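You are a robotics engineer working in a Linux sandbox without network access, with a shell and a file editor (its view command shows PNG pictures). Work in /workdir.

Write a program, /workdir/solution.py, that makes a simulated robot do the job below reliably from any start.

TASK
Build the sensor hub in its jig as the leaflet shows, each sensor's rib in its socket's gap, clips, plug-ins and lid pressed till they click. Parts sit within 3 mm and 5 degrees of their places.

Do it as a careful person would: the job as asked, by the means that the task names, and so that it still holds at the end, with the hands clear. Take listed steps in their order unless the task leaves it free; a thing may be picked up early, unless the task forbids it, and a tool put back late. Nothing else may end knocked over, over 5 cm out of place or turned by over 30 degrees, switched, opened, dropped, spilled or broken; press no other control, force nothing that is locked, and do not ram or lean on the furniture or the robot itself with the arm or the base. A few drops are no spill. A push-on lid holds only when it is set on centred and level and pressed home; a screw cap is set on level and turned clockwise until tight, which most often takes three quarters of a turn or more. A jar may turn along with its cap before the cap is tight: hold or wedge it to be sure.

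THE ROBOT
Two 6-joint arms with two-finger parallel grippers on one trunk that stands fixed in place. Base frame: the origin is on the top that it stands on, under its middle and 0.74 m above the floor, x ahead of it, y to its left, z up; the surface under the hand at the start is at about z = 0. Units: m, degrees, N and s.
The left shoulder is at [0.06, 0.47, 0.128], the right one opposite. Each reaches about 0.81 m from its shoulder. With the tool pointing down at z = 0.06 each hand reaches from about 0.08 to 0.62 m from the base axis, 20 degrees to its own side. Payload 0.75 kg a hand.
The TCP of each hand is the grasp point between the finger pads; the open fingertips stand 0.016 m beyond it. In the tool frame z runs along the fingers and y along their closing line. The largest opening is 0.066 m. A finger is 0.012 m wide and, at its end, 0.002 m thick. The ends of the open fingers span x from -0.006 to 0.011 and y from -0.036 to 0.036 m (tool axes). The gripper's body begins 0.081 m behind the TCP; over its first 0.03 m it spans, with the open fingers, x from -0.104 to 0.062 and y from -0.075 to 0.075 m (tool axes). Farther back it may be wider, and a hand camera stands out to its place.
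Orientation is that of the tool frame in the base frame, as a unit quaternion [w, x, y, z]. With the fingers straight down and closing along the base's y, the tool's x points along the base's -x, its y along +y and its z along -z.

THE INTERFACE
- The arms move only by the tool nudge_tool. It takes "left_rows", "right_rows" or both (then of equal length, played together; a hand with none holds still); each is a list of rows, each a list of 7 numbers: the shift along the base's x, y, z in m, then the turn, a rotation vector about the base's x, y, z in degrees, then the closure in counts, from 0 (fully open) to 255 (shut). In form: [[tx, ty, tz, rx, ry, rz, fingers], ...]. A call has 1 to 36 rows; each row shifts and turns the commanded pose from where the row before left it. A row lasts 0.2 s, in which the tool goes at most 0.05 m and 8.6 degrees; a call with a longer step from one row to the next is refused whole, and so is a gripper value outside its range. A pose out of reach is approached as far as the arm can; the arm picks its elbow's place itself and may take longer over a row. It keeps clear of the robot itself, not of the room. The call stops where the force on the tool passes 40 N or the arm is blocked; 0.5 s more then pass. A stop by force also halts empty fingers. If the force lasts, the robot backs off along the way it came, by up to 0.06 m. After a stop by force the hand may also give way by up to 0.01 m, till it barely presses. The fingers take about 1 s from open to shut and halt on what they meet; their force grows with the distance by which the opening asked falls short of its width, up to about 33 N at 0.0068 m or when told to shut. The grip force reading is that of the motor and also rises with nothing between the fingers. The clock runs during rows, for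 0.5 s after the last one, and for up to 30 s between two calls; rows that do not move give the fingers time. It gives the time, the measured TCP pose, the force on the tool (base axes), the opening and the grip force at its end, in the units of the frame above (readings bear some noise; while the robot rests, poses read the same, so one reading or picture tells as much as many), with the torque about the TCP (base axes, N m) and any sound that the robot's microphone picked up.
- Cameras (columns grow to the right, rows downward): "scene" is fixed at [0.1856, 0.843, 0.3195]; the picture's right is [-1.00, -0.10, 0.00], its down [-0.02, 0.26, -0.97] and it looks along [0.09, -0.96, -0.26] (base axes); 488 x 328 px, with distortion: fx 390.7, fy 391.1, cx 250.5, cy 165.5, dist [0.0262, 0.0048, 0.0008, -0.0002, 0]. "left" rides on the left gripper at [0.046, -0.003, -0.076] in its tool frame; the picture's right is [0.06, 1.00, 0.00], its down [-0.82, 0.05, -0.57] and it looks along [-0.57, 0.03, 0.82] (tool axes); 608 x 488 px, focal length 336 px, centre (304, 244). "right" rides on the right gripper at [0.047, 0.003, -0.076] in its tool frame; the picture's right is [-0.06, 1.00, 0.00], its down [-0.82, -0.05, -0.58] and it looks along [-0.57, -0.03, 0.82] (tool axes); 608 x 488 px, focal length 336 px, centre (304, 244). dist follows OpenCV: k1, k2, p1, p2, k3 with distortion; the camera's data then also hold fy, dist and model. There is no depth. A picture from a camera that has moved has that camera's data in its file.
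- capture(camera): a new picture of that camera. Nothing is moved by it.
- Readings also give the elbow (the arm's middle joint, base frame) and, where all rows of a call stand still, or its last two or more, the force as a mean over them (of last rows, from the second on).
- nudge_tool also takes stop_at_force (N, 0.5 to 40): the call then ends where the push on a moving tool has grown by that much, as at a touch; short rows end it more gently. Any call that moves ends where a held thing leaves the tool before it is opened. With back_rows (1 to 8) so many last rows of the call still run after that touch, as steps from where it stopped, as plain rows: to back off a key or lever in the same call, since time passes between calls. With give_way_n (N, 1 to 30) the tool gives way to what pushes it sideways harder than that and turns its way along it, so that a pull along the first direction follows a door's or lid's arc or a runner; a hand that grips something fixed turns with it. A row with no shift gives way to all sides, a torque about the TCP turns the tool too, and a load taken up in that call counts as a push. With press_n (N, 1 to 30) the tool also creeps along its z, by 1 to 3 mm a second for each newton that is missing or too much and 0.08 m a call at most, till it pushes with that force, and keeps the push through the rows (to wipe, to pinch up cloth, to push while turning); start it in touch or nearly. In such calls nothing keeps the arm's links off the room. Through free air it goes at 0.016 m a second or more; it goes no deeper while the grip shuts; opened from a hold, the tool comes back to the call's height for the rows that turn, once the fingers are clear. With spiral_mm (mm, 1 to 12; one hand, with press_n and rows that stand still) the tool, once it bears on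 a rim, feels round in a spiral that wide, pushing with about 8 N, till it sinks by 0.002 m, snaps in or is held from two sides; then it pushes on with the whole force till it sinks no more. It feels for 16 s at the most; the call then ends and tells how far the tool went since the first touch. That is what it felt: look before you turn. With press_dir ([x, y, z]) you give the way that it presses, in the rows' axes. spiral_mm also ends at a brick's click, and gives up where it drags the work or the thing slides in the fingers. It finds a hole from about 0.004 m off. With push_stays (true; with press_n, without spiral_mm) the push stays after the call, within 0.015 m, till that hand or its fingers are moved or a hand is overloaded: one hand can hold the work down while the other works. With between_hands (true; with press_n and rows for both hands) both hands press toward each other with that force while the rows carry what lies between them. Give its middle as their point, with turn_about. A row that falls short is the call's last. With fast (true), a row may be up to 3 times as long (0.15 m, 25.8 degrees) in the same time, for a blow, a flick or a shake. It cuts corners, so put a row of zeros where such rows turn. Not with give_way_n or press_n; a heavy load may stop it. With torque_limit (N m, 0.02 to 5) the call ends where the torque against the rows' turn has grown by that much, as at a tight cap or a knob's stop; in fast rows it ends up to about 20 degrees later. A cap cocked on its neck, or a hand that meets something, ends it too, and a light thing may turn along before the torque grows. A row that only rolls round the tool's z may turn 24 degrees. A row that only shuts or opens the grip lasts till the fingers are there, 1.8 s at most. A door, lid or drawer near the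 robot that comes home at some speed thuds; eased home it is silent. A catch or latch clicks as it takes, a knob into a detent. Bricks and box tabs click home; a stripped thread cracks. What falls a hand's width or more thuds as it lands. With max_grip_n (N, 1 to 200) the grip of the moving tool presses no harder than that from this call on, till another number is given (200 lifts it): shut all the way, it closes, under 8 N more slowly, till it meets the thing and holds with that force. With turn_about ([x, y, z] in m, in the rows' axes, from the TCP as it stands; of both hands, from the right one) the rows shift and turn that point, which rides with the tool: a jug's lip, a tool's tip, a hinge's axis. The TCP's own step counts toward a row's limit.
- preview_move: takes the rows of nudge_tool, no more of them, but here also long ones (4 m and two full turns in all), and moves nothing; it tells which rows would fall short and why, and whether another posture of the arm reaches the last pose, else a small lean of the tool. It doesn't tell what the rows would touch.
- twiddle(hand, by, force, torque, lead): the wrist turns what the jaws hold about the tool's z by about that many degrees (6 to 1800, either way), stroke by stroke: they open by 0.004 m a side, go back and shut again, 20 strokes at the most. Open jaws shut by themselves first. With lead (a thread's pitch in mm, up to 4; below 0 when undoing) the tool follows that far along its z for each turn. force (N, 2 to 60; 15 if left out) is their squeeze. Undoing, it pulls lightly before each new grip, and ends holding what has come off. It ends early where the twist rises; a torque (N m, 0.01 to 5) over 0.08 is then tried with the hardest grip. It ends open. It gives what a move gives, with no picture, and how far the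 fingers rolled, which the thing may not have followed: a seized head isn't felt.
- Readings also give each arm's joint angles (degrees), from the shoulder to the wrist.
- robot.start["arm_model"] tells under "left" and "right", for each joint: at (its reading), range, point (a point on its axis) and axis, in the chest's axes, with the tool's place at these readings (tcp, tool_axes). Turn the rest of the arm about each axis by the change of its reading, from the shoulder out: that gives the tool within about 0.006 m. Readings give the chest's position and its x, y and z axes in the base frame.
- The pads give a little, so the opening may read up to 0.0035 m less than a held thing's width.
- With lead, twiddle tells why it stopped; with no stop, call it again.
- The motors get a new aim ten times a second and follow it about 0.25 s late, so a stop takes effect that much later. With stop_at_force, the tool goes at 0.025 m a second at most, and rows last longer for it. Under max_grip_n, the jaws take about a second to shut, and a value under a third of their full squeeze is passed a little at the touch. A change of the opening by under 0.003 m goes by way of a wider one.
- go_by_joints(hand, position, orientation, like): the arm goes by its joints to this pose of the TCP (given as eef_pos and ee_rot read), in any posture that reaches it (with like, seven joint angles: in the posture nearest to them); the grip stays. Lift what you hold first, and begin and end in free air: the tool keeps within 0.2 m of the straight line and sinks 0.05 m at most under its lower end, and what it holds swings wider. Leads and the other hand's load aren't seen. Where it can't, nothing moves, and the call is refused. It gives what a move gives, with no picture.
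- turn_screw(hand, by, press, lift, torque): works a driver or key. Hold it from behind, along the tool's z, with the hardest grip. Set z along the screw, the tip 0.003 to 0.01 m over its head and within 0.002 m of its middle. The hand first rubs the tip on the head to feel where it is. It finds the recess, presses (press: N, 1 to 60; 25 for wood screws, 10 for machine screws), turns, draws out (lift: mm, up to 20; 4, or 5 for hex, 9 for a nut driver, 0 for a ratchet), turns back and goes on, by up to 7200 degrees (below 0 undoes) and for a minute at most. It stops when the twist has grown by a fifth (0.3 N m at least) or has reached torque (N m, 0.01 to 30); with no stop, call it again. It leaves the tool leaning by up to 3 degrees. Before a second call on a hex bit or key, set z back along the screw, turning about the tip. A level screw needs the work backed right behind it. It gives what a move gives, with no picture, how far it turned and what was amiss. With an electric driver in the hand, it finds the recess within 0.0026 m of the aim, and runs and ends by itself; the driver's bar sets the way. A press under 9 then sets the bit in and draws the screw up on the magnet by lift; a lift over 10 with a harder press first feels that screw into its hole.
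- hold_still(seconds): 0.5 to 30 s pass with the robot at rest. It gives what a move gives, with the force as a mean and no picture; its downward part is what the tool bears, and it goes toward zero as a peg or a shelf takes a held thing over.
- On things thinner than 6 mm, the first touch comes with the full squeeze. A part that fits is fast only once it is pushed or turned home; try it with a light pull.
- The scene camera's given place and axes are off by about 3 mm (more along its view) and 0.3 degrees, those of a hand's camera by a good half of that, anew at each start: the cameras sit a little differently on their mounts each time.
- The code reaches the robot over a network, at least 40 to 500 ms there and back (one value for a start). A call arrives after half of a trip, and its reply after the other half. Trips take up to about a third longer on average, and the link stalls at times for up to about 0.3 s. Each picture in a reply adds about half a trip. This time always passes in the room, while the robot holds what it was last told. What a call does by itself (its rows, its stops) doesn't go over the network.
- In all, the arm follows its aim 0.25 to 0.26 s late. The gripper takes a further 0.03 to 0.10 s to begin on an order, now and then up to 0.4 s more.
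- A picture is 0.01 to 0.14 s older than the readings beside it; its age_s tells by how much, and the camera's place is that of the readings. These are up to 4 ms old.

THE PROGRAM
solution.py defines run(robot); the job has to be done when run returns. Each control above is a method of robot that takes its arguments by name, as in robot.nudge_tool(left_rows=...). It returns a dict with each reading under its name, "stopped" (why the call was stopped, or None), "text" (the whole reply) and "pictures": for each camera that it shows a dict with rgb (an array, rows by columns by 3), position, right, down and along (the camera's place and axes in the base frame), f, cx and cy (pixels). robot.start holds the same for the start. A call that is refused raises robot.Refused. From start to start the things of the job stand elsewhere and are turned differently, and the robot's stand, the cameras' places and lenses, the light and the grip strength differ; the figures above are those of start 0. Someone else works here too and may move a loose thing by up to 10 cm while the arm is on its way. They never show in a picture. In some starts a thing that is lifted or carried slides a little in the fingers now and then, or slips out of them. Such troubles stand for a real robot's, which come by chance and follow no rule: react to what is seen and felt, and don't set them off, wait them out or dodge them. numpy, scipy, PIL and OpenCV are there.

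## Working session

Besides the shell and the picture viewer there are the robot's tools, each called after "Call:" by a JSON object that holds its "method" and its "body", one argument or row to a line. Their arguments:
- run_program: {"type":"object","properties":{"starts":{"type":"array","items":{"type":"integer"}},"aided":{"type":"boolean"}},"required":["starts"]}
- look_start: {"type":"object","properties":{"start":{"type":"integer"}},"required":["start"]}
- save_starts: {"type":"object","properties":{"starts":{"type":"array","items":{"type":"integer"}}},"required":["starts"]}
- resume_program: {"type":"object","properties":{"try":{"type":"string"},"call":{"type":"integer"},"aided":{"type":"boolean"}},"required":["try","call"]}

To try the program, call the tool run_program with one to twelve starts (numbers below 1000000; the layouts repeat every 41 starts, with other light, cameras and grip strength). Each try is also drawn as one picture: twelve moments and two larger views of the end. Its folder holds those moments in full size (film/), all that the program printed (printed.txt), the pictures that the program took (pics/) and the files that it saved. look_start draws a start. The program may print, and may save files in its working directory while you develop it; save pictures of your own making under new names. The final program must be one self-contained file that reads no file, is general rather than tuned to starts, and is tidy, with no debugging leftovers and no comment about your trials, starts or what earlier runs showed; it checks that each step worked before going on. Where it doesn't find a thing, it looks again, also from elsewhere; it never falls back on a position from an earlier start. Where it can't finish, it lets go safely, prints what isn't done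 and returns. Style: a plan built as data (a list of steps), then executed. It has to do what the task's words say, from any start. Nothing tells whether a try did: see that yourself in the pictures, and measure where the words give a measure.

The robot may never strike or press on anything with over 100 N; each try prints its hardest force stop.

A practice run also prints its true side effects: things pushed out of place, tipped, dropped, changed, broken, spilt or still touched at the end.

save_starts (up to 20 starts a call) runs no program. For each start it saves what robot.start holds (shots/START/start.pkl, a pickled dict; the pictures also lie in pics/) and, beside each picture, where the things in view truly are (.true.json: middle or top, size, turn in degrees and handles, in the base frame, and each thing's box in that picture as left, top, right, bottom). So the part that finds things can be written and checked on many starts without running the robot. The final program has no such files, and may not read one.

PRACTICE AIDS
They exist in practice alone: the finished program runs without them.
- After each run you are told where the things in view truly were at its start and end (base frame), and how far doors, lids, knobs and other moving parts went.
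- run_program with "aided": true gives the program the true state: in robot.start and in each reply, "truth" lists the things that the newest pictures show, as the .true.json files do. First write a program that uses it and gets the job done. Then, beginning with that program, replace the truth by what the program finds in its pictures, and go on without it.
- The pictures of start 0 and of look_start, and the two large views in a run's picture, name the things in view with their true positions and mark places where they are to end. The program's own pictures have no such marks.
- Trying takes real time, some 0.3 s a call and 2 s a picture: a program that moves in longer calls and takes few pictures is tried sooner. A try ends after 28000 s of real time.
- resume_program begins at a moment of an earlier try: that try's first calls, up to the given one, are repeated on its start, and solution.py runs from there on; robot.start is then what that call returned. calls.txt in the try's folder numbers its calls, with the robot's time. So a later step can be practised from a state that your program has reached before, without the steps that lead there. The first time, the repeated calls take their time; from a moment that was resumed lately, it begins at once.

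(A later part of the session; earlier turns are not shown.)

```bash
cd /workdir && cat src/65_grasps.py src/70_cell.py
```

```text
# ---------------------------------------------------------------------------- choosing grasps

# The part's axis along which the fingers close, its width there, and the middle and half size of the face for the pads.
Grip = namedtuple('Grip', 'axis width middle half')
GRIPS = {
    'spacer': [Grip(0, 12.4, (0, 0, 8), (3, 4.8))],
    'clip': [Grip(0, 13, (0, 0, 8), (3, 5))],
    'relay': [Grip(1, 15, (0, 0, 15), (10, 9)), Grip(0, 20, (0, 0, 15), (7.5, 9))],
    'fuse': [Grip(1, 4.8, (0, 0, 14), (9, 5)), Grip(0, 19, (0, 0, 14.5), (2, 4.5))],
    'block': [Grip(1, 14.1, (0, 0, 12.5), (12, 5.5)), Grip(0, 25, (0, 0, 12.5), (7, 5.5))],
    'sensor': [Grip(1, 10, (-4.5, 0, 8.5), (5.5, 4)), Grip(0, 20, (0, 0, 8.5), (5, 4))],
    'board': [Grip(1, 16, (*HEATSINK, 12), (11, 9)), Grip(0, 22, (*HEATSINK, 13), (8, 9))],
    'lid': [Grip(1, 34.6, (0, 0, 53.5), (12, 7.5))],
}
RIMS = {'relay': 5.9, 'fuse': 6.5, 'block': 5.9, 'sensor': 3.6}     # how deep a part sits in its socket
PAD = np.array([3.1, 0, 12]) * MM
FINGER_END = np.array([(x, 0, FINGER[1, 0]) for x in FINGER[1, 1:3]]) * MM

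Stance = namedtuple('Stance', 'cost tool gap')
Move = namedtuple('Move', 'cost arm hold width start end')


def alike(name, T):
    """All the poses in which a part looks as at T."""
    turns = KINDS[name].turns
    return [T @ frame(R=rot_z(2 * np.pi * k / turns)) for k in range(turns)]


def families(name, T):
    """Those poses, grouped by which way is up in the part."""
    return [alike(name, T)] if abs(T[2, 2]) > 0.99 else [[P] for P in alike(name, T)]


def holds(name, start, end, rim):
    """Ways to hold a part with the fingers above the ground at both poses: cost, its pose in the tool, its width."""
    ups = start[2, :3], end[2, :3]
    for grip, side, angle in itertools.product(GRIPS[name], (-1, 1), np.arange(0, 360, 10) * DEG):
        y, across = side * np.eye(3)[grip.axis], np.eye(3)[1 - grip.axis]
        z = np.sin(angle) * across - np.cos(angle) * UP
        askew = max(abs(y @ up) for up in ups)
        if askew > 0.45 or max(z @ up for up in ups) > -np.cos(58 * DEG):
            continue
        R, middle = np.c_[np.cross(y, z), y, z], np.array(grip.middle) * MM
        tool = frame(middle - R @ PAD, R)
        for up, above in zip(ups, (0.3 * MM, (rim + 1) * MM if rim else 0.3 * MM)):
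            short = (SHAPES[name].corners @ up).min() + above - (carry(tool, FINGER_END) @ up).min()
            tool = shifted(tool, max(short, 0) * (up - (up @ y) * y))
        face = [middle + (a * grip.half[0] * across + b * grip.half[1] * UP) * MM
                for a, b in itertools.product(np.linspace(-0.9, 0.9, 10), repeat=2)]
        x, _, depth = carry(inverse(tool), face).T / MM
        covered = (depth < FINGER[1, 0]) & (x > np.interp(depth, *FINGER.T[:2])) & (x < np.interp(depth, *FINGER.T[:3:2]))
        area = 4 * np.prod(grip.half) * covered.mean()
        if area > 10:
            yield 40 / area + (askew / 0.2) ** 2, inverse(tool), grip.width * MM


def postures(arm, tools):
    """Those of the tool poses that the arm reaches, easiest first: cost, pose, joint angles."""
    found = []
    for T in tools:
        q, reached = arm.joints_for(T)
        if reached and arm.joints_for(raised(T, 0.025))[1]:
            strain = np.maximum(np.r_[JOINT_RANGE[0] - q, q - JOINT_RANGE[1]] / (15 * DEG) + 1, 0)
            found.append((((np.pi - tilt_of(T)) / (30 * DEG)) ** 2 + 2 * strain @ strain + 0.05 * abs(q[5]), T, q))
    return sorted(found, key=lambda entry: entry[0])


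def best_stance(arm, name, choices, hold, width, things):
    """Of the postures, the one that is easiest and leaves most room, with the gap to keep on each side of the part."""
    best = Stance(np.inf, None, 0)
    lifts = np.outer((2.5 * MM, 9 * MM, 20 * MM), UP)[:, None]
    for cost, T, q in choices:
        for gap in np.array([5.5, 3.5, 2]) * MM:
            if cost + crampedness(gap) >= best.cost - 0.05:
                break
            points, needs = arm.body(q, width + 2 * gap)
            room = clearance(things + [Thing(name, T @ hold)], np.concatenate(points + lifts), np.tile(needs, 3), 4 * MM)
            if cost + crampedness(room) < best.cost - 0.05 and arm.allows(T, width + 2 * gap):
                best = Stance(cost + crampedness(room), T, gap)
    return best


def crampedness(room):
    return max(4 * MM / room - 1, 0) if room > 0.3 * MM else np.inf


def plan_move(arms, name, start, end, things, rim=0):
    """The best way to carry a part from one pose to another in one grasp, or None."""
    options, best = [], None
    near = [arm for arm in arms if max(norm(T[:3, 3] - arm.shoulder) for T in (start, end)) < 0.83]
    for starts, ends in itertools.product(families(name, start), families(name, end)):
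        for (cost, hold, width), arm in itertools.product(holds(name, starts[0], ends[0], rim), near):
            first = postures(arm, [T @ inverse(hold) for T in starts])
            last = first and postures(arm, [T @ inverse(hold) for T in ends])
            if last:
                options.append((cost + first[0][0] + last[0][0], Move(cost, arm, hold, width, first, last)))
    for least, move in sorted(options, key=lambda entry: entry[0]):
        if best and least > best.cost - 0.3:
            break
        first = best_stance(move.arm, name, move.start, move.hold, move.width, things)
        if first.cost < np.inf:
            last = best_stance(move.arm, name, move.end, move.hold, move.width, things)
            cost = move.cost + first.cost + last.cost
            if cost < (best.cost if best else np.inf):
                best = move._replace(cost=cost, start=first, end=last)
    return best


def free_spot(arm, near, things):
    """A spot on the bare bench with room round it, in easy reach and not far from a place."""
    spots = [outlook(arm, bearing, radius, 0, 0, 0)[:3, 3]
             for bearing in range(-4, 90, 3) for radius in np.arange(0.32, 0.53, 0.025)]
    posts = np.outer((0.003, 0.08), UP)
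    room = lambda spot: min(thing.distance(spot + posts, (0, 0.07), 0.07) for thing in things)
    return max(spots, key=lambda spot: room(spot) - 0.05 * norm(spot - near))


def plan_detour(arms, name, start, end, things, rim):
    """The first move of a way by a free spot, where the part is set down and grasped anew, or None.

    Its cost is that of the whole way.  Where two moves won't do, it is one that turns the part over.
    """
    spots = [free_spot(arm, start[:3, 3], things) for arm in arms if norm(start[:3, 3] - arm.shoulder) < 0.75]
    for rest in KINDS[name].rests[:1 if name == 'fuse' else 3]:
        stops = [T for spot in spots for T in rest_poses(name, spot, rest, 45)]
        onward = [cost_of(plan_move(arms, name, T, end, things, rim), 30) for T in stops]
        best = None
        for k in np.argsort(onward):
            if onward[k] + 3 < cost_of(best):
                move = plan_move(arms, name, start, stops[k], things)
                if cost_of(move) + onward[k] + 2 < cost_of(best):
                    best = move._replace(cost=move.cost + onward[k] + 2)
        if best:
            return best
    return None


def cost_of(move, otherwise=np.inf):
    return move.cost if move else otherwise
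# ---------------------------------------------------------------------------- moving about and looking round

# Outlooks: bearing from the shoulder, radius, height, turn of the camera and lean.
PARK = (0, 0.25, 0.22, 0, -10)
SURVEY = [PARK, (5, 0.40, 0.22, 0, -10), (15, 0.40, 0.22, 90, -5), (32, 0.44, 0.22, 0, -5), (35, 0.46, 0.22, 120, 0),
          (52, 0.47, 0.21, 0, 0), (72, 0.46, 0.21, 0, -5), (66, 0.46, 0.11, 0, 10), (62, 0.50, 0.11, 100, 0),
          (72, 0.50, 0.11, -100, 0), (72, 0.44, 0.21, -80, -5), (75, 0.38, 0.21, 60, -10), (60, 0.30, 0.22, 0, -15),
          (45, 0.30, 0.22, -100, -10), (55, 0.24, 0.22, 110, -10), (100, 0.20, 0.22, 0, -10), (50, 0.17, 0.22, 0, -10)]
CRUISE_HEIGHTS = (0.045, 0.08, 0.12, 0.17, 0.23)
CRUISE_ROOM = 0.014


class Cell:
    """The two arms and all that is known to be on the bench."""

    def __init__(self, robot):
        self.arms = [Arm(robot, side) for side in ('left', 'right')]
        self.things = [Thing('mast', np.eye(4))] + [Thing('foot', frame(arm.shoulder * (1, 1, 0))) for arm in self.arms]
        self.fixed = list(self.things)

    def named(self, *names):
        return [thing for thing in self.things if thing.name in names]

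    def besides(self, *things):
        return [thing for thing in self.things if thing not in things]

    def other(self, arm):
        return self.arms[1 - self.arms.index(arm)]

    def route(self, arm, T):
        """Joint angles along the lowest way to the pose T that is clear of the things and of the other arm."""
        def room(q):
            points, needs = arm.body(q, arm.opening)
            between = (cdist(points, others) - needs[:, None] - others_need).min()
            return min(clearance(self.things, points, needs, 0.02), between - 0.02)

        def lowest(q):
            points, needs = arm.body(q, arm.opening)
            return (points[:, 2] - needs).min()

        others, others_need = self.other(arm).body(self.other(arm).q, self.other(arm).opening)
        A, end, ways = arm.pose, arm.joints_for(T)[0], []
        B, enough = arm.pose_at(end), min(CRUISE_ROOM, room(arm.q) - MM, room(end) - MM)
        for drawn_in, height in itertools.product((0, 0.08, 0.16), CRUISE_HEIGHTS):
            up = arm.line(A, raised(A, max(0, height - lowest(arm.q))), 0.025)
            down = arm.line(B, raised(B, max(0, height - lowest(end))), 0.02)[::-1] + [end]
            stops = [up[-1], down[0]]
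            if drawn_in:
                poses = map(arm.pose_at, stops)
                stops[1:1] = [arm.joints_for(shifted(P, drawn_in * unit((arm.shoulder - P[:3, 3]) * (1, 1, 0))))[0]
                              for P in poses]
            across = [q for a, b in zip(stops, stops[1:]) for q in arm.swing(a, b)]
            ways.append((min(map(room, up + across + down)), up + up[-1:] + across + down))
            if ways[-1][0] >= enough and min(map(room, across)) >= CRUISE_ROOM:
                return ways[-1][1]
        least, way = max(ways, key=lambda entry: entry[0])
        trace('tight route', least / MM, enough / MM)  #dev
        if least < min(enough, 0):
            raise Setback('there is no clear way for the arm')
        return way

    def travel(self, arm, T):
        arm.glide(self.route(arm, T), rest=2)

    def park(self, arm):
        if norm(arm.miss(outlook(arm, *PARK))) > 0.03:
            self.travel(arm, outlook(arm, *PARK))

    def tour(self, stops):
        """Pictures by the open hands from those of these arms' poses that there is a way to."""
        views = []
        for arm, T in stops:
            self.park(self.other(arm))
            if arm.closure:
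                arm.open_to(WIDEST)
            q, reached = arm.joints_for(T)
            if reached and clearance(self.things, *arm.body(q, WIDEST), 0.02) > CRUISE_ROOM:
                self.travel(arm, T)
                views.append(arm.look())
        return views

    def grand_tour(self, turn=0):
        return self.tour((arm, outlook(arm, *np.add(stop, (0, 0, 0, turn, 0)))) for arm in self.arms for stop in SURVEY)

    def look_round(self, place, distance=0.15):
        """Pictures of a place from three sides."""
        arm = min(self.arms, key=lambda arm: norm(arm.shoulder - place))
        stops = []
        for spin in (-110, 0, 110):
            for lean, further in itertools.product((0, -15, 15, 30, 45), (0, 0.05)):
                R = rot_z(heading(place - arm.shoulder)) @ rot_y(-lean * DEG) @ rot_z(spin * DEG) @ DOWNWARD
                T = frame(place - R @ (-0.02, 0, distance + further), R)
                q, reached = arm.joints_for(T)
                if reached and clearance(self.things, *arm.body(q, WIDEST), 0.02) > CRUISE_ROOM:
                    stops.append((arm, T))
                    break
        return self.tour(stops)

    def survey(self):
        """Calibrates the arms on what they see, and finds everything."""
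        for arm in self.arms:
            self.park(arm)
        views = self.grand_tour()
        for arm in self.arms:
            arm.find_fingers([view for view in views if view.arm is arm])
        for view in views:
            view.refresh()
        jig = find_jig(self.arms, views)[0]
        if not jig:
            raise Setback('the jig is not to be seen')
        recalibrate(self.arms, views, [jig], (8, 4, 2, 2))
        for arm in self.arms:
            arm.cast = colour_cast([view for view in views if view.arm is arm])
        self.things.append(jig)
        self.fixed.append(jig)
        self.seek_large(views)
        recalibrate(self.arms, views, self.things, (4, 2, 2))
        self.seek_small(views)

    def missing(self, name):
        return KINDS[name].count - len(self.named(name))

    def seek_large(self, views):
        behind = lambda points: carry(inverse(self.named('jig')[0].pose), points)[..., 1] > 0
        for name, level in (('lid', 0.05), ('board', 0.003), ('tray', 0.007)):
            if self.missing(name):
                self.things += find_large(views, name, level, self.missing(name), self.things)
        if self.missing('leaflet'):
            self.things += find_large(views, 'leaflet', 0, 1, self.things, behind)

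    def seek_small(self, views, highest=0.006):
        """Looks for the missing small parts on surfaces up to that high."""
        def where(place):
            return (place[2] < highest and -0.07 < place[0] < 0.74 and abs(place[1]) < 0.58
                    and all(thing.distance(place) > 0.004 for thing in barred))

        barred = self.named('mast', 'leaflet', *(('jig', 'board', 'lid', 'foot') if highest < 0.008 else ()))
        wanted = {name: self.missing(name) for name in SMALL}
        if any(wanted.values()):
            for part in find_small(views, self.things, wanted, where):
                self.things.append(Thing(part.name, settled(part.name, part.pose, self.things)))

    def refit(self, views, thing, T):
        """The fit of a thing that lies about at the pose T."""
        scene = self.besides(thing)
        guesses = [turned(T, turn * DEG, carry(T, thing.shape.middle)) for turn in (0, -6, 6)]
        T = search(views, thing.shape, guesses[:1 if KINDS[thing.name].turns > 2 else 3], 5 * MM, MM, scene=scene)[0][1]
        found = fit(views, thing.shape, T, spread(3, 0.4, 0.5 if T[2, 2] > 0.999 else 2, 5), (6, 3, 2), 3, scene=scene)
        trace_fit(views[:1], thing.name, found.pose, found.score, 'refit')  #dev
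        trace('  refit', thing.name, found.score, twist_between(T, found.pose) / spread(1, 1, 1, 1))  #dev
        return found

    def take_stock(self, views):
        """Brings the loose things up to date on what these views show."""
        for thing in self.besides(*self.fixed, *self.named('leaflet')):
            near = [view for view in views if norm(view.eye - thing.middle) < 0.35]
            if thing.name in SMALL:
                near = views_of(near, thing.middle - 6 * MM * UP, self.besides(thing), 3)
            near = [view for view in near if view.share(thing.shape, thing.pose) > 0.6][:4]
            if len(near) > 1:
                found = self.refit(near, thing, thing.pose)
                if found.score < (0.5 if thing.name in SMALL else 0.3):
                    self.things.remove(thing)
                else:
                    thing.pose = settled(thing.name, found.pose, self.besides(thing))
        self.seek_large(views)
        self.seek_small(views)
```

```bash
cd /workdir && cat src/80_skills.py src/90_plan.py; cat dev/devlog.py dev/stub.py dev/build.py dev/brief.py dev/ed.py dev/fits.py
```

```text
# ---------------------------------------------------------------------------- handling parts

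PRESSES = (2, 5, 8, 12, 16, 20)     # N


class Builder(Cell):
    """Carries out the steps of the plan."""

    def __init__(self, robot):
        super().__init__(robot)
        self.done = {}
        self.busy_at = np.array(WORK_MIDDLE)

    @property
    def clicks(self):
        return sum(arm.clicks for arm in self.arms)

    def loose(self, name):
        """The parts of a kind that are still to be fitted; if none is known, they are looked for."""
        for turn in (0, 50, None):
            parts = [part for part in self.named(name) if part not in self.fixed]
            if parts:
                return parts
            if turn is not None:
                self.take_stock(self.grand_tour(turn))
        raise Setback(f'no {name} is to be seen')

    def fetch(self, name, goal):
        """Takes a part of that kind in a grasp that suits the goal; gives that move."""
        rim = RIMS.get(name, 0)
        for _ in range(5):
            parts = self.loose(name)
            plans = [(plan_move(self.arms, name, part.pose, goal, self.besides(part), rim), part, True) for part in parts]
            if min(cost_of(plan[0]) for plan in plans) > 9:
                plans += [(plan_detour(self.arms, name, part.pose, goal, self.besides(part), rim), part, False) for part in parts]
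            move, part, direct = min(plans, key=lambda plan: cost_of(plan[0]))
            self.busy_at = part.middle
            if not move:
                raise Setback(f'there is no way to grasp the {name}')
            trace('MOVE', name, part.pose[:3, 3] / MM, move.arm.side, 'direct' * direct, move.cost, move.width / MM, [np.arcsin(-s.tool[2, 0]) / DEG for s in move[4:]])  #dev
            if self.approach(part, move):
                self.grasp(part, move)
                if direct:
                    return move
                self.set_down(move.arm, move.end.tool @ move.hold, move.end.gap)
        raise Setback(f'the {name} will not lie so that it can be fitted')

    def approach(self, part, move):
        """Looks at a part from just above it; tells whether it lies as the move was planned."""
        arm, planned = move.arm, move.start.tool @ move.hold
        self.park(self.other(arm))
        T = raised(move.start.tool, 0.02) @ frame((0, 0, -0.02))
        roomy = clearance(self.things, *arm.body(arm.joints_for(T)[0], move.width + 0.03), 0.01) > 0.005
        arm.open_to(move.width + (0.03 if roomy and arm.allows(T, move.width + 0.03) else 2 * move.start.gap))
        self.travel(arm, T)
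        found = self.refit([arm.look()], part, planned)
        if found.score < 0.5:
            self.things.remove(part)
            raise Setback(f'the {part.name} is not where it was')
        part.pose = found.pose
        return norm(part.middle - carry(planned, part.shape.middle)) < 4 * MM and angle_between(planned, part.pose) < 10 * DEG

    def grasp(self, part, move):
        arm, T = move.arm, part.pose @ inverse(move.hold)
        arm.open_to(move.width + 2 * move.start.gap)
        above = raised(T, 0.014)
        arm.go(above)
        arm.home_in(above, move.start.gap / 4)
        arm.lower(T)
        for _ in range(2):
            if arm.miss(T)[2] < -0.8 * MM:
                arm.lower(raised(T, 0.7 * max(arm.miss(T)[2], -3 * MM)))
        trace('  lowered', arm.miss(T) / MM)  #dev
        if norm(arm.miss(T)) > 4 * MM:
            raise Setback(f'the fingers do not get down to the {part.name}')
        arm.bear(0)
        arm.open_to(0)
        offset = (inverse(arm.pose) @ part.pose - move.hold)[:3, 3]
        trace('  gripped', arm.opening / MM, move.width / MM, offset / MM)  #dev
        if not max(move.width - 3.5 * MM, 1.2 * MM) < arm.opening < move.width + 2 * MM:
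            arm.open_to(move.width + 2 * move.start.gap)
            raise Setback(f'the fingers did not close on the {part.name}')
        arm.held, arm.hold = part, shifted(move.hold, offset * (1, 0, 1))
        self.things.remove(part)
        arm.go(raised(arm.pose, 0.02), 0.007)

    def check_grip(self, arm):
        if arm.opening < MM:
            raise Setback(f'the {arm.held.name} has left the fingers')

    def sight_held(self, arm, view):
        """Learns how the part sits in the fingers; gives it as a thing."""
        self.check_grip(arm)
        doubt = np.array([1.5, 0.4, 0.4, 1, 3, 1]) * spread(1, 1, 1, 1)
        found = fit([view], arm.held.shape, view.tool @ arm.hold, doubt, (8, 4, 2), 3, scene=self.things, axes=view.tool[:3, :3])
        trace('  held', found.score, found.count, twist_between(arm.hold, inverse(view.tool) @ found.pose) / spread(1, 1, 1, 1))  #dev
        trace_fit([view], arm.held.name, view.tool @ arm.hold, found.score, 'prior')  #dev
        trace_fit([view], arm.held.name, found.pose, found.score, 'held')  #dev
        arm.hold = inverse(view.tool) @ found.pose
        return Thing(arm.held.name, found.pose)

    def sight_anchor(self, view, anchor, *hiding):
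        """Where the jig or the board is by this view, which makes up for what error the arm has left."""
        found = fit([view], anchor.shape, anchor.pose, spread(1, 0.5, 0.2, 0.5), (8, 4, 2), 4,
                    scene=self.besides(anchor) + list(hiding))
        trace('  anchor', found.score, found.count, twist_between(anchor.pose, found.pose) / spread(1, 1, 1, 1))  #dev
        trace_fit([view], anchor.name, found.pose, found.score, 'anchor')  #dev
        return found.pose if found.score > 0.4 else anchor.pose

    def let_go(self, arm, pose, gap):
        part, arm.held = arm.held, None
        part.pose = pose
        self.things.append(part)
        arm.bear(0.5)
        arm.open_to(arm.opening + MM + 2 * min(gap, 3.5 * MM))
        arm.go(raised(arm.pose, 0.035), 0.009)
        return part

    def set_down(self, arm, pose, gap):
        """Sets the held part down on the bench and sees how it lies."""
        self.busy_at = pose[:3, 3]
        self.travel(arm, raised(pose, 0.012) @ inverse(arm.hold))
        self.sight_held(arm, arm.look())
        T = pose @ inverse(arm.hold)
        arm.home_in(raised(T, 0.008), 1.5 * MM)
        arm.lower(raised(T, -1.5 * MM))
        self.let_go(arm, pose, gap)

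    def line_up(self, arm, anchor, seat, above):
        """Brings the held part that high over its seat, by eye; gives the tool's pose when it is home."""
        for _ in range(3):
            view = arm.look()
            held = self.sight_held(arm, view)
            home = self.sight_anchor(view, anchor, held) @ seat @ inverse(arm.hold)
            miss = arm.miss(raised(home, above), arm.hold[:3, 3])
            steady = norm(miss) < 3 * MM and angle_between(arm.pose, home) < 2 * DEG
            arm.home_in(raised(home, above), 0.5 * MM, arm.hold[:3, 3])
            if steady:
                break
        return home

    def push_in(self, arm, home, step):
        """Lowers the lined-up part and presses it no harder than it takes; tells whether it went home."""
        point, clicks = arm.hold[:3, 3], self.clicks
        height = lambda: -arm.miss(home, point)[2] / MM
        report = lambda tag: trace('  ' + tag, -arm.miss(home, point) / MM, twist_between(home, arm.pose)[3:] / DEG)  #dev
        report('hover')  #dev
        arm.lower(raised(home, max(step.entry - 6, -1) * MM), point)
        report('enter')  #dev
        if height() > step.entry - 2:
            arm.bear(PRESSES[0], point)
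            report('press')  #dev
        if height() > step.entry - 2 and self.clicks == clicks:
            return False
        if step.entry > 8:
            arm.lower(raised(shifted(home, -arm.miss(home, point) * (0.5, 0.5, 0)), -1 * MM), point)
            report('down')  #dev
        at_home = (lambda: self.clicks > clicks) if step.clicks else (lambda: height() < 1.5)
        for newtons in PRESSES if step.clicks else PRESSES[:2]:
            if at_home() or height() < -4 or not arm.bear(newtons, point):
                break
            report(f'press{newtons}')  #dev
        return at_home() or height() < 2.5

    def sits(self, view, anchor, part):
        """Whether the view shows a part in its seat."""
        seat = self.sight_anchor(view, anchor) @ inverse(anchor.pose) @ part.pose
        found = fit([view], part.shape, seat, spread(1, 2, 2, 2), (8, 4, 2), 3, scene=self.besides(part))
        trace_fit([view], part.name, found.pose, found.score, 'placed')  #dev
        trace('PLACED', part.name, found.score, twist_between(seat, found.pose) / spread(1, 1, 1, 1))  #dev
        off = twist_between(seat, found.pose)
        if part.name == 'board':
            part.pose = nudged(part.pose, off * (1, 1, 0, 0, 0, 1))
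        return found.score > 0.35 and norm(off[:3]) < 3 * MM and norm(off[3:]) < 5 * DEG

    def install(self, step):
        anchor = self.named(step.on)[0]
        move = self.fetch(step.part, anchor.pose @ frame(np.array(step.at) * MM))
        arm, goal = move.arm, move.end.tool @ move.hold
        self.busy_at = goal[:3, 3]
        self.travel(arm, raised(goal, (step.entry + 14) * MM) @ inverse(arm.hold))
        for _ in range(6):
            home = self.line_up(arm, anchor, inverse(anchor.pose) @ goal, (step.entry + 4) * MM)
            if self.push_in(arm, home, step):
                break
            arm.go(raised(home, (step.entry + 9) * MM), 0.004)
        else:
            raise Setback(f'the {step.part} will not go in')
        part = self.let_go(arm, goal, move.end.gap)
        arm.open_to(move.width + 0.03)
        if not self.sits(arm.look(), anchor, part):
            self.things.remove(part)
            raise Setback(f'the {step.part} does not sit in its place')
        self.fixed.append(part)
        self.done[step] = part

    def recover(self):
        """Empties the hands, and looks where things went wrong."""
        for arm in self.arms:
            if arm.held:
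                arm.open_to(0)
                if arm.opening < MM:
                    self.busy_at, arm.held = arm.pose[:3, 3] * (1, 1, 0), None
                else:
                    self.set_down(arm, arm.held.pose, 2 * MM)
            if arm.pose[2, 3] < 0.1:
                arm.go(raised(arm.pose, 0.05))
        self.take_stock(self.look_round(self.busy_at))
# ---------------------------------------------------------------------------- the plan

# A part, what it goes on, where (mm), how far above that it first meets its stud or socket, and whether it clicks home.
Step = namedtuple('Step', 'part on at entry clicks')
BOARD_LEVEL = FLOOR + SPACER_HEIGHT
PLAN = [
    *[Step('spacer', 'jig', (*stud, FLOOR), 24, False) for stud in STUDS],
    Step('board', 'jig', (0, 0, BOARD_LEVEL), 11, False),
    *[Step('clip', 'jig', (*stud, BOARD_LEVEL + BOARD_THICKNESS), 9.5, True) for stud in STUDS],
    *[Step('relay', 'board', (*socket, BOARD_THICKNESS), RIMS['relay'], True) for socket in RELAY_SOCKETS],
    Step('fuse', 'board', (*FUSE_SOCKET, BOARD_THICKNESS), RIMS['fuse'], True),
    Step('block', 'board', (*BLOCK_SOCKET, BOARD_THICKNESS), RIMS['block'], True),
    *[Step('sensor', 'board', (*socket, BOARD_THICKNESS), RIMS['sensor'], True) for socket in SENSOR_SOCKETS],
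    Step('lid', 'jig', (0, 0, 14), 6.4, True),
]


def run(robot):
    builder = restore(robot)  #dev
    if not builder:
        builder = Builder(robot)
        builder.survey()
    for step in PLAN:
        for _ in range(3):
            if step in builder.done:
                break
            checkpoint(builder, step)  #dev
            try:
                builder.install(step)
            except Setback as setback:
                trace('SETBACK', setback)  #dev
                builder.recover()
        if step not in builder.done:
            print('not done', step)
            break
    checkpoint(builder, 'end')  #dev
    for arm in builder.arms:
        builder.park(arm)
import os,time,pickle,numpy as np
np.set_printoptions(suppress=True,precision=2,linewidth=200)
LIVE='_start' in os.getcwd()
START=int(os.getcwd().split('_start')[-1].split('_')[0].split('/')[0]) if LIVE else 0
LOG=open('log.txt','a') if LIVE else None
QUIET=False; N=[0]; CALLS=[0]; T0=time.time()
def fmt(x): return f'{x:.3g}' if isinstance(x,(float,np.floating)) else str(x)
def trace(*a):
    if LIVE or not QUIET: print(*map(fmt,a),file=LOG,flush=True)
def trace_preview(text,n):
    CALLS[0]+=1; trace(f'    c{CALLS[0]} preview',n,text.split('short:')[-1][:120])
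def trace_move(arm,rows,options=None):
    CALLS[0]+=1; r=arm.reply; extra=[l for l in r['text'].split('\n') if not l.startswith(('time_s','left_','right_','chest','stops so far','left joints','right joints'))]
    trace(f'    c{CALLS[0]} t{r["time_s"]} r{time.time()-T0:.0f}',arm.side[0],len(rows),(arm.pose[:3,3]*1e3).round(1),'F',arm.force,'o',round(arm.opening*1e3,1),r[arm.side+'_gripper_force'],options or '',*extra)
def trace_view(view,reply):
    picture=view.picture
    CALLS[0]+=1; a=view.arm; view.id=N[0]; N[0]+=1
    with open('views.pkl','ab') as f: pickle.dump(dict(id=view.id,side=a.side,picture=picture,q=view.q,opening=view.opening,error=a.error,mount=a.mount,call=CALLS[0]),f)
    trace(f'    c{CALLS[0]} view',view.id,*[l for l in reply['text'].splitlines() if 'heard' in l])
def trace_fit(views,name,pose,score,tag=''):
    if LIVE:
        with open('fits.pkl','ab') as f: pickle.dump(dict(ids=[getattr(v,'id',-1) for v in views],name=name,pose=pose,score=score,tag=tag),f)
def checkpoint(builder,label):
    if not LIVE: return
    arms=builder.arms; robot=arms[0].robot; t=max(a.reply['time_s'] for a in arms)
    for a in arms: a.robot=None
    import copy
    b=copy.copy(builder); b.sightings=None
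    with open(f'state_{CALLS[0]}.pkl','wb') as f: pickle.dump((b,N[0]),f)
    for a in arms: a.robot=robot
    with open('states.txt','a') as f: print(CALLS[0],t,label,file=f)
    trace('CHECKPOINT',CALLS[0],label)
def restore(robot):
    import glob
    if robot.start['time_s']<1:
        pickle.dump(robot.start,open('start.pkl','wb')); return None
    run,call=open('/workdir/dev/resume.txt').read().split()
    d=glob.glob(f'/workdir/runs/{run}*_start{START}')[0]
    os.system(f'cp {d}/start.pkl .')
    b,N[0]=pickle.load(open(f'{d}/state_{call}.pkl','rb')); CALLS[0]=int(call)
    for a in b.arms: a.robot=robot
    return b
import os, sys
os.environ['OPENBLAS_NUM_THREADS'] = '1'
sys.path.insert(0, '/workdir/dev')
from lib import run
import glob,sys
def build(out='/workdir/dev/lib.py'):
    s='\n\n'.join(open(f).read() for f in sorted(glob.glob('/workdir/src/*.py')))
    open(out,'w').write(s); return s
if __name__=='__main__': build()
import sys,re,glob
for run in sys.argv[1:]:
    print('==',run); line=''
    for l in open(sorted(glob.glob(f'/workdir/runs/*{run}'))[-1]+'/log.txt'):
        l=re.sub(r' +',' ',l.strip()).replace('[ ','[').replace(' ]',']'); l=re.sub(r'np.float64\((-?\d+)[^)]*\)',r'\1',l); l=re.sub(r'(\.\d)\d+',r'\1',l) if not l.startswith('PLACED') else l
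        w=l.split(' ')
        if w[0]=='CHECKPOINT': print(line); line=w[1]
        elif w[0]=='MOVE': line+=' '+w[1]+' '+l.split('] ',1)[1]
        elif w[0]=='gripped': line+=' g'+w[1]
        elif w[0] in('hover','enter','down','relax') : line+=' '+w[0][0]+l[len(w[0])+1:].split('] ')[0]+']'
        elif w[0].startswith('press'): line+=' p'+l.split('] ')[0].split(' ')[-1]
        elif w[0]=='PLACED': line+=' => '+' '.join(w[2:6])
        elif w[0]=='SETBACK': line+=' '+l
        if 'heard' in l: line+=' '+l.split('heard: ')[1].split(' stop')[0].upper()
        if 'stopped' in l: line+=' STOP'
        if 'body' in l and not line.endswith('BODY'): line+=' BODY'
        if 'stretched' in l: line+=' STRETCH'
import glob
def path(p): return glob.glob(f'/workdir/src/*{p}*.py')[0]
def sub(p,*pairs):
    p=path(p); s=open(p).read()
    for a,b in pairs:
        assert s.count(a)==1,(p,s.count(a),a); s=s.replace(a,b)
    open(p,'w').write(s)
def cut(p,a,b,new):
    """replace from a up to (not including) b"""
    p=path(p); s=open(p).read(); assert s.count(a)==1,(p,s.count(a),a); i=s.index(a); j=s.index(b,i+len(a)) if b else len(s)
    open(p,'w').write(s[:i]+new+s[j:])
def add(p,new): open(path(p),'a').write(new)
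from tools import *
def sheet(run,tags,names=None,ids=None,size=200,cols=7,pad=.9,limit=35,every=1,out='../v/a.png',pred=None):
    F=[f for f in stream(folder(run)+'/fits.pkl') if f['tag'] in tags and (not names or f['name'] in names) and (not ids or f['ids'][-1] in ids) and (not pred or pred(f))][::every][:limit]
    _,V=loadrun(run,ids={i for f in F for i in f['ids']})
    ims=[overlay(V[i],[(f['name'],f['pose'])],crop='auto',size=size,pad=pad,text=f"{i} {f['tag']} {f['score']:.2f}") for f in F for i in f['ids'][-2:] if i in V]
    if out: mont(ims,out,cols)
    return ims
if __name__=='__main__': eval('sheet('+sys.argv[1]+')')
```

```bash
cd /workdir && python3 dev/build.py && cp dev/stub.py solution.py && cat dev/tools.py && free -m
```

```text
import os; os.environ['OPENBLAS_NUM_THREADS']='1'
import sys,pickle,json,time,glob,copy; sys.path.insert(0,'/workdir/dev')
import build; build.build('/workdir/dev/offlib.py')
from offlib import *
import offlib as lib, devlog
from mont import mont
from sheet import zoom
def stream(f):
    out=[]
    if not os.path.exists(f): return out
    with open(f,'rb') as h:
        while True:
            try: out.append(pickle.load(h))
            except (EOFError,pickle.UnpicklingError): return out
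def folder(run): return run if '/' in run else sorted(glob.glob(f'/workdir/runs/*{run}'))[-1]
def loadrun(run,frozen=True,ids=None):
    """arms, views; frozen: each view keeps the calibration of its time"""
    d=folder(run); R=type('R',(),dict(start=pickle.load(open(d+'/start.pkl','rb'))))
    arms={s:Arm(R,s) for s in ('left','right')}; views={}
    for e in stream(d+'/views.pkl'):
        if ids is not None and e['id'] not in ids: continue
        a=arms[e['side']]
        if frozen: a=copy.copy(a); a.set_error(e['error']); a.mount=e['mount']
        v=View(e['picture'],a,e['q'],e['opening']); v.id=e['id']; views[v.id]=v
    return arms,views
def overlay(view,items,scale=2,crop=None,gamma=.7,text='',mask=False,size=None,pad=.65,dots=5):
    items=[(SHAPES[s] if isinstance(s,str) else s,T) for s,T in items]
    if crop=='auto':
        px=view.project(carry(items[0][1],items[0][0].corners)); c=(px.min(0)+px.max(0))/2; r=min(330,max(20,(px.max(0)-px.min(0)).max()*pad))
        if r==330: c=np.array([304,244])
        crop=(c[0]-r,c[1]-r,c[0]+r,c[1]+r)
    if crop is None: crop=(0,0,608,488)
    if size: scale=size/(crop[2]-crop[0])
    A=np.array([[scale,0,-crop[0]*scale],[0,scale,-crop[1]*scale]],float)
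    a=(255*(view.rgb[...,::-1]/255.)**gamma).astype(np.uint8)
    if mask: a[view.clear==0,2]=120
    a=cv2.warpAffine(a,A,(int(round((crop[2]-crop[0])*scale)),int(round((crop[3]-crop[1])*scale))),flags=cv2.INTER_CUBIC)
    for (shape,T),col in zip(items,itertools.cycle([(0,0,255),(0,255,255),(255,0,255),(255,255,0)])):
        o=shape.outline(carry(inverse(T),view.eye),dots/scale/view.f,1.3/view.f)
        for u in view.project(carry(T,o.points))@A[:,:2].T+A[:,2]:
            if abs(u).max()<5000: cv2.circle(a,(int(u[0]*16),int(u[1]*16)),10,col,-1,cv2.LINE_AA,4)
    cv2.putText(a,text,(3,12),0,0.42,(0,0,0),3); cv2.putText(a,text,(3,12),0,0.42,(0,255,255)); return a
def tw(t): return np.r_[t[:3]/MM,t[3:]/DEG]
def show(T): return np.r_[T[:3,3]/MM,heading(T[:3,0])/DEG,tilt_of(T)/DEG].round(1)
def bundle(make,P,free,views,poses,doubt,rounds=3,reach=2.5,pitch=3,sig=1.0,**k):
    P=dict(P); P0=dict(P); priors=list(poses); poses=list(poses)
    for it in range(rounds):
        sh=Shape(make(P)); d=[]
        for n in free:
            Q=dict(P); Q[n]+=0.01; d.append((Shape(make(Q)).ends-sh.ends)/0.01)
        nf=len(free); H=np.eye(nf)/sig**2; g=np.array([P0[n]-P[n] for n in free])/sig**2; sc=[]
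        for i,v in enumerate(views):
            f=fit([v],sh,poses[i],doubt,(reach,),pitch,prior=priors[i],**k); poses[i]=T=f.pose; sc.append(f.score)
            e=Edges(v,sh,T,pitch,**k)
            if len(e)<6: continue
            e.match(T,reach); m,J=e.misses(T); w=e.weight/(1+(m/(.5*reach))**2)**2
            o=e.outline; Jp=np.array([(((D[o.edge,0]*(1-o.along[:,None])+D[o.edge,1]*o.along[:,None])@T[:3,:3].T)*J[:,:3]).sum(1) for D in d]).T
            S=np.diag(doubt**-2.); A=np.linalg.inv((J.T*w)@J+S); B=(Jp.T*w)@J
            H+=(Jp.T*w)@Jp-B@A@B.T; g+=Jp.T@(w*m)-B@A@(J.T@(w*m)+S@twist_between(T,priors[i]))
        for n,x in zip(free,np.linalg.solve(H,g)): P[n]+=x
    sd=np.sqrt(np.diag(np.linalg.inv(H)))
    print('scores',np.array(sc)); print(', '.join(f'{n}={P[n]:.2f}'+(f'(±{s:.1f})' if s>.15 else '') for n,s in zip(free,sd)))
    return P,poses
def calrun(s):
    A,V=loadrun(f'008_start{s}',False); C,J=pickle.load(open(f'/workdir/v/cal{s}.pkl','rb'))
    for k,a in A.items(): a.set_error(C[k][0]); a.mount=C[k][1]
    for v in V.values(): v.refresh()
    return list(A.values()),list(V.values()),Thing('jig',J)
def bigrun(s):
    arms,views,jig=calrun(s)
    for a in arms: a.cast=colour_cast([v for v in views if v.arm is a])
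    f=f'/workdir/v/big{s}.pkl'
    if not os.path.exists(f):
        things=[jig,Thing('mast',np.eye(4))]+[Thing('foot',frame(a.shoulder*(1,1,0))) for a in arms]
        for n,z in (('lid',.05),('board',.003),('tray',.007)): things+=find_large(views,n,z,KINDS[n].count,things)
        things+=find_large(views,'leaflet',0,1,things,lambda p:carry(inverse(jig.pose),p)[...,1]>0)
        recalibrate(arms,views,things,(4,2,2))
        pickle.dump(([a.error for a in arms],[(t.name,t.pose) for t in things]),open(f,'wb'))
        print(s,*[f'{x.name}{show(x.pose)}' for x in things[6:]])
    E,T=pickle.load(open(f,'rb'))
    for a,e in zip(arms,E): a.set_error(e)
    for v in views: v.refresh()
    return arms,views,[Thing(*t) for t in T]
               total        used        free      shared  buff/cache   available
Mem:            3984         345        3299          13         566        3639
Swap:              0           0           0
```

Call:
{"method": "run_program", "body": {
  "starts": [19,35,38,3,2,41]
}}

```text
start 19: the program ran to its end; ended at 1163 s after 634 calls; force stops 0; side effects: none; picture: runs/014_start19/film.png
truly, at the start (base frame, m): hub board middle [0.602, 0.267, 0.012], turned 162.0 degrees; white spacer middle [0.331, 0.309, 0.011], turned 57.0 degrees; yellow board clip middle [0.448, 0.153, 0.007], turned 123.0 degrees; flex sensor middle [0.302, -0.348, 0.022], turned 62.0 degrees; flex sensor middle [0.457, 0.048, 0.018], turned -111.0 degrees; flex sensor middle [0.139, -0.282, 0.018], turned -130.0 degrees; flex sensor middle [0.221, -0.427, 0.018], turned -7.0 degrees; blue relay middle [0.469, -0.014, 0.012], turned 121.0 degrees; blue relay middle [0.425, -0.148, 0.012], turned 26.0 degrees; green terminal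 block middle [0.051, -0.114, 0.01], turned -9.0 degrees; red fuse middle [0.147, -0.132, 0.002], turned 30.0 degrees; hub lid middle [0.443, -0.277, 0.033], turned -84.0 degrees; hub base middle [0.295, 0.0, 0.023], turned -90.0 degrees; spacer tray middle [0.287, 0.251, 0.005], turned -91.0 degrees; plug-in tray middle [0.29, -0.265, 0.005], turned -90.0 degrees; hub leaflet middle [0.647, -0.047, 0.133], turned -94.0 degrees
truly, at the end (base frame, m): hub board middle [0.602, 0.267, 0.012], turned 162.0 degrees; white spacer middle [0.33, 0.057, 0.021], turned 74.0 degrees; white spacer middle [0.258, 0.057, 0.021], turned 121.0 degrees; white spacer middle [0.258, -0.045, 0.021], turned -68.0 degrees; yellow board clip middle [0.11, 0.209, 0.007], turned 11.0 degrees; yellow board clip middle [0.479, 0.118, 0.007], turned -22.0 degrees; yellow board clip middle [0.448, 0.153, 0.007], turned 123.0 degrees; flex sensor middle [0.302, -0.348, 0.022], turned 62.0 degrees; flex sensor middle [0.457, 0.048, 0.018], turned -111.0 degrees; flex sensor middle [0.221, -0.427, 0.018], turned -7.0 degrees; blue relay middle [0.469, -0.014, 0.012], turned 121.0 degrees; blue relay middle [0.425, -0.148, 0.012], turned 26.0 degrees; green terminal block middle [0.051, -0.114, 0.01], turned -9.0 degrees; red fuse middle [0.147, -0.132, 0.002], turned 30.0 degrees; hub lid middle [0.443, -0.277, 0.033], turned -84.0 degrees; plug-in tray middle [0.29, -0.265, 0.005], turned -90.0 degrees
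not done Step(part='spacer', on='jig', at=(56, 36, 14.1), entry=24, clicks=False)

start 35: the program ran to its end; ended at 1323 s after 576 calls; force stops 0; side effects: none; picture: runs/014_start35/film.png
truly, at the start (base frame, m): hub board middle [0.411, 0.073, 0.012], turned 90.0 degrees; white spacer middle [0.234, 0.223, 0.011], turned 104.0 degrees; white spacer middle [0.008, 0.209, 0.007], turned -26.0 degrees; white spacer middle [0.456, -0.053, 0.007], turned -3.0 degrees; yellow board clip middle [0.468, 0.179, 0.007], turned 77.0 degrees; yellow board clip middle [0.152, 0.125, 0.007], turned 80.0 degrees; yellow board clip middle [0.125, 0.352, 0.007], turned -97.0 degrees; yellow board clip middle [0.42, -0.047, 0.007], turned 76.0 degrees; flex sensor middle [0.114, -0.029, 0.018], turned 152.0 degrees; flex sensor middle [0.277, -0.317, 0.022], turned 38.0 degrees; flex sensor middle [0.145, -0.229, 0.006], turned -103.0 degrees; blue relay middle [0.315, -0.346, 0.012], turned -97.0 degrees; blue relay middle [0.395, -0.099, 0.012], turned 71.0 degrees; green terminal block middle [0.32, -0.486, 0.01], turned 59.0 degrees; red fuse middle [0.38, -0.171, 0.002], turned -173.0 degrees; hub lid middle [0.405, -0.275, 0.033], turned -90.0 degrees
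truly, at the end (base frame, m): hub board middle [0.411, 0.073, 0.012], turned 90.0 degrees; white spacer middle [0.209, 0.007, 0.021], turned 162.0 degrees; white spacer middle [0.281, -0.105, 0.021], turned -139.0 degrees; white spacer middle [0.209, -0.095, 0.021], turned -140.0 degrees; white spacer middle [0.281, 0.007, 0.021], turned -71.0 degrees; yellow board clip middle [0.468, 0.179, 0.007], turned 77.0 degrees; yellow board clip middle [0.152, 0.125, 0.007], turned 80.0 degrees; yellow board clip middle [0.125, 0.352, 0.007], turned -97.0 degrees; yellow board clip middle [0.42, -0.047, 0.007], turned 76.0 degrees; flex sensor middle [0.114, -0.029, 0.018], turned 152.0 degrees; flex sensor middle [0.277, -0.317, 0.022], turned 38.0 degrees; flex sensor middle [0.145, -0.229, 0.006], turned -103.0 degrees; flex sensor middle [0.479, -0.387, 0.018], turned 122.0 degrees; blue relay middle [0.315, -0.346, 0.012], turned -97.0 degrees; blue relay middle [0.395, -0.099, 0.012], turned 71.0 degrees; green terminal block middle [0.32, -0.486, 0.01], turned 59.0 degrees
not done Step(part='spacer', on='jig', at=(56, 36, 14.1), entry=24, clicks=False)

start 38: the program ran to its end; ended at 1970 s after 1233 calls; force stops 0; side effects: none; picture: runs/014_start38/film.png
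truly, at the start (base frame, m): hub board middle [0.459, 0.347, 0.012], turned 94.0 degrees; white spacer middle [0.37, 0.358, 0.007], turned -115.0 degrees; white spacer middle [0.14, -0.037, 0.007], turned -163.0 degrees; white spacer middle [0.533, 0.252, 0.007], turned -118.0 degrees; yellow board clip middle [0.432, 0.061, 0.007], turned 46.0 degrees; yellow board clip middle [0.403, 0.125, 0.007], turned -100.0 degrees; yellow board clip middle [0.425, -0.062, 0.007], turned 46.0 degrees; yellow board clip middle [0.412, 0.244, 0.007], turned 27.0 degrees; flex sensor middle [0.138, -0.266, 0.018], turned 18.0 degrees; flex sensor middle [0.467, -0.004, 0.018], turned 14.0 degrees; flex sensor middle [0.091, 0.013, 0.018], turned -159.0 degrees; flex sensor middle [0.429, -0.358, 0.018], turned -80.0 degrees; blue relay middle [0.129, -0.223, 0.012], turned 123.0 degrees; blue relay middle [0.243, -0.297, 0.016], turned 128.0 degrees; green terminal block middle [0.405, -0.417, 0.01], turned -176.0 degrees; red fuse middle [0.359, -0.312, 0.013], turned -13.0 degrees
truly, at the end (base frame, m): hub board middle [0.294, -0.001, 0.039], turned -90.0 degrees; yellow board clip middle [0.259, -0.046, 0.036], turned -124.0 degrees; yellow board clip middle [0.258, 0.056, 0.036], turned 54.0 degrees; yellow board clip middle [0.331, -0.056, 0.036], turned -41.0 degrees; flex sensor middle [0.293, 0.012, 0.047], turned -90.0 degrees; flex sensor middle [0.523, 0.346, 0.018], turned -50.0 degrees; flex sensor middle [0.293, -0.014, 0.047], turned -89.0 degrees; flex sensor middle [0.293, 0.038, 0.047], turned -90.0 degrees; blue relay middle [0.326, 0.029, 0.042], turned 88.0 degrees; blue relay middle [0.326, -0.031, 0.042], turned 88.0 degrees; green terminal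 block middle [0.262, 0.019, 0.038], turned -90.0 degrees; hub lid middle [0.455, -0.225, 0.033], turned -90.0 degrees; spacer tray middle [0.29, 0.265, 0.005], turned -90.0 degrees; plug-in tray middle [0.29, -0.265, 0.005], turned -90.0 degrees
not done Step(part='sensor', on='board', at=(39, 0, 1.6), entry=3.6, clicks=True)

start 3: the program ran to its end; ended at 1803 s after 1396 calls; force stops 0; side effects: none; picture: runs/014_start3/film.png
truly, at the start (base frame, m): hub board middle [0.406, 0.098, 0.012], turned 77.0 degrees; white spacer middle [0.114, 0.238, 0.007], turned -64.0 degrees; white spacer middle [0.402, 0.392, 0.007], turned -176.0 degrees; yellow board clip middle [0.43, 0.223, 0.007], turned -74.0 degrees; yellow board clip middle [0.131, -0.042, 0.007], turned 120.0 degrees; yellow board clip middle [0.145, 0.118, 0.007], turned 150.0 degrees; flex sensor middle [0.078, -0.157, 0.018], turned -124.0 degrees; flex sensor middle [0.391, -0.298, 0.018], turned 85.0 degrees; flex sensor middle [0.324, -0.271, 0.018], turned -3.0 degrees; flex sensor middle [0.044, -0.075, 0.018], turned 22.0 degrees; blue relay middle [0.287, -0.379, 0.012], turned -34.0 degrees; blue relay middle [0.481, -0.022, 0.012], turned 132.0 degrees; green terminal block middle [0.041, -0.352, 0.01], turned 41.0 degrees; red fuse middle [0.414, -0.029, 0.002], turned -88.0 degrees; hub lid middle [0.405, -0.175, 0.033], turned -90.0 degrees; hub base middle [0.245, 0.05, 0.023], turned -90.0 degrees
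truly, at the end (base frame, m): hub board middle [0.244, 0.051, 0.039], turned -90.0 degrees; yellow board clip middle [0.28, 0.106, 0.036], turned -126.0 degrees; yellow board clip middle [0.281, -0.006, 0.036], turned -151.0 degrees; yellow board clip middle [0.208, 0.106, 0.036], turned 144.0 degrees; yellow board clip middle [0.209, 0.004, 0.036], turned 157.0 degrees; flex sensor middle [0.078, -0.157, 0.018], turned -124.0 degrees; flex sensor middle [0.391, -0.298, 0.018], turned 85.0 degrees; flex sensor middle [0.324, -0.271, 0.018], turned -3.0 degrees; flex sensor middle [0.044, -0.075, 0.018], turned 22.0 degrees; blue relay middle [0.276, 0.081, 0.042], turned 91.0 degrees; blue relay middle [0.276, 0.021, 0.041], turned 90.0 degrees; green terminal block middle [0.041, -0.352, 0.01], turned 41.0 degrees; red fuse middle [0.212, 0.033, 0.039], turned -90.0 degrees; hub lid middle [0.405, -0.175, 0.033], turned -90.0 degrees; spacer tray middle [0.252, 0.349, 0.005], turned -86.0 degrees; plug-in tray middle [0.24, -0.215, 0.005], turned -90.0 degrees
not done Step(part='block', on='board', at=(-20, -32, 1.6), entry=5.9, clicks=True)

start 2: the program ran to its end; ended at 1436 s after 825 calls; force stops 0; side effects: none; picture: runs/014_start2/film.png
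truly, at the start (base frame, m): hub board middle [0.45, 0.16, 0.012], turned -90.0 degrees; white spacer middle [0.298, 0.272, 0.011], turned -17.0 degrees; white spacer middle [0.54, 0.252, 0.007], turned 161.0 degrees; white spacer middle [0.151, -0.004, 0.007], turned -8.0 degrees; white spacer middle [0.153, 0.328, 0.007], turned -46.0 degrees; yellow board clip middle [0.487, 0.042, 0.007], turned 157.0 degrees; yellow board clip middle [0.412, 0.017, 0.007], turned -44.0 degrees; yellow board clip middle [0.065, 0.025, 0.007], turned -169.0 degrees; yellow board clip middle [0.134, 0.138, 0.007], turned 66.0 degrees; flex sensor middle [0.171, -0.418, 0.022], turned -174.0 degrees; flex sensor middle [0.351, -0.342, 0.018], turned 150.0 degrees; flex sensor middle [0.265, -0.25, 0.022], turned -102.0 degrees; flex sensor middle [0.244, -0.311, 0.022], turned 8.0 degrees; blue relay middle [0.487, -0.009, 0.012], turned 72.0 degrees; blue relay middle [0.436, -0.139, 0.012], turned -154.0 degrees; red fuse middle [0.382, -0.064, 0.007], turned 63.0 degrees
truly, at the end (base frame, m): hub board middle [0.45, 0.16, 0.012], turned -90.0 degrees; white spacer middle [0.258, -0.095, 0.021], turned 174.0 degrees; white spacer middle [0.331, 0.007, 0.021], turned -169.0 degrees; white spacer middle [0.259, 0.007, 0.021], turned 68.0 degrees; white spacer middle [0.331, -0.105, 0.021], turned 160.0 degrees; yellow board clip middle [0.487, 0.042, 0.007], turned 157.0 degrees; yellow board clip middle [0.412, 0.017, 0.007], turned -44.0 degrees; yellow board clip middle [0.065, 0.025, 0.007], turned -169.0 degrees; yellow board clip middle [0.134, 0.138, 0.007], turned 66.0 degrees; flex sensor middle [0.171, -0.418, 0.022], turned -174.0 degrees; flex sensor middle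 [0.351, -0.342, 0.018], turned 150.0 degrees; flex sensor middle [0.265, -0.25, 0.022], turned -102.0 degrees; flex sensor middle [0.244, -0.311, 0.022], turned 8.0 degrees; blue relay middle [0.487, -0.009, 0.012], turned 72.0 degrees; blue relay middle [0.436, -0.139, 0.012], turned -154.0 degrees; green terminal block middle [0.542, -0.302, 0.01], turned -37.0 degrees
not done Step(part='spacer', on='jig', at=(56, 36, 14.1), entry=24, clicks=False)

start 41: the program ran to its end; ended at 501 s after 257 calls; force stops 0; side effects: none; picture: runs/014_start41/film.png
truly, at the start (base frame, m): hub board middle [0.473, 0.21, 0.012], turned -97.0 degrees; white spacer middle [0.316, 0.236, 0.011], turned 159.0 degrees; white spacer middle [0.275, 0.366, 0.011], turned -108.0 degrees; white spacer middle [0.458, 0.099, 0.007], turned 122.0 degrees; white spacer middle [0.416, 0.028, 0.007], turned 149.0 degrees; yellow board clip middle [0.436, 0.322, 0.007], turned 25.0 degrees; yellow board clip middle [0.196, 0.263, 0.011], turned 38.0 degrees; yellow board clip middle [0.393, 0.143, 0.007], turned -175.0 degrees; yellow board clip middle [0.118, -0.005, 0.007], turned -161.0 degrees; flex sensor middle [0.646, -0.157, 0.018], turned -137.0 degrees; flex sensor middle [0.218, -0.385, 0.018], turned 150.0 degrees; flex sensor middle [0.538, -0.251, 0.018], turned 43.0 degrees; flex sensor middle [0.363, -0.148, 0.018], turned 97.0 degrees; blue relay middle [0.415, -0.048, 0.012], turned -120.0 degrees; blue relay middle [0.484, -0.021, 0.012], turned 95.0 degrees; green terminal block middle [0.27, -0.429, 0.01], turned 126.0 degrees
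truly, at the end (base frame, m): hub board middle [0.473, 0.21, 0.012], turned -97.0 degrees; white spacer middle [0.316, 0.236, 0.011], turned 159.0 degrees; white spacer middle [0.33, 0.056, 0.021], turned -87.0 degrees; white spacer middle [0.259, 0.055, 0.021], turned 170.0 degrees; white spacer middle [0.414, 0.03, 0.007], turned 155.0 degrees; yellow board clip middle [0.436, 0.322, 0.007], turned 25.0 degrees; yellow board clip middle [0.196, 0.263, 0.011], turned 38.0 degrees; yellow board clip middle [0.393, 0.143, 0.007], turned -175.0 degrees; yellow board clip middle [0.118, -0.005, 0.007], turned -161.0 degrees; flex sensor middle [0.646, -0.157, 0.018], turned -137.0 degrees; flex sensor middle [0.218, -0.385, 0.018], turned 150.0 degrees; flex sensor middle [0.538, -0.251, 0.018], turned 43.0 degrees; flex sensor middle [0.363, -0.148, 0.018], turned 97.0 degrees; blue relay middle [0.415, -0.048, 0.012], turned -120.0 degrees; blue relay middle [0.484, -0.021, 0.012], turned 95.0 degrees; green terminal block middle [0.27, -0.429, 0.01], turned 126.0 degrees
not done Step(part='spacer', on='jig', at=(-56, 36, 14.1), entry=24, clicks=False)
```

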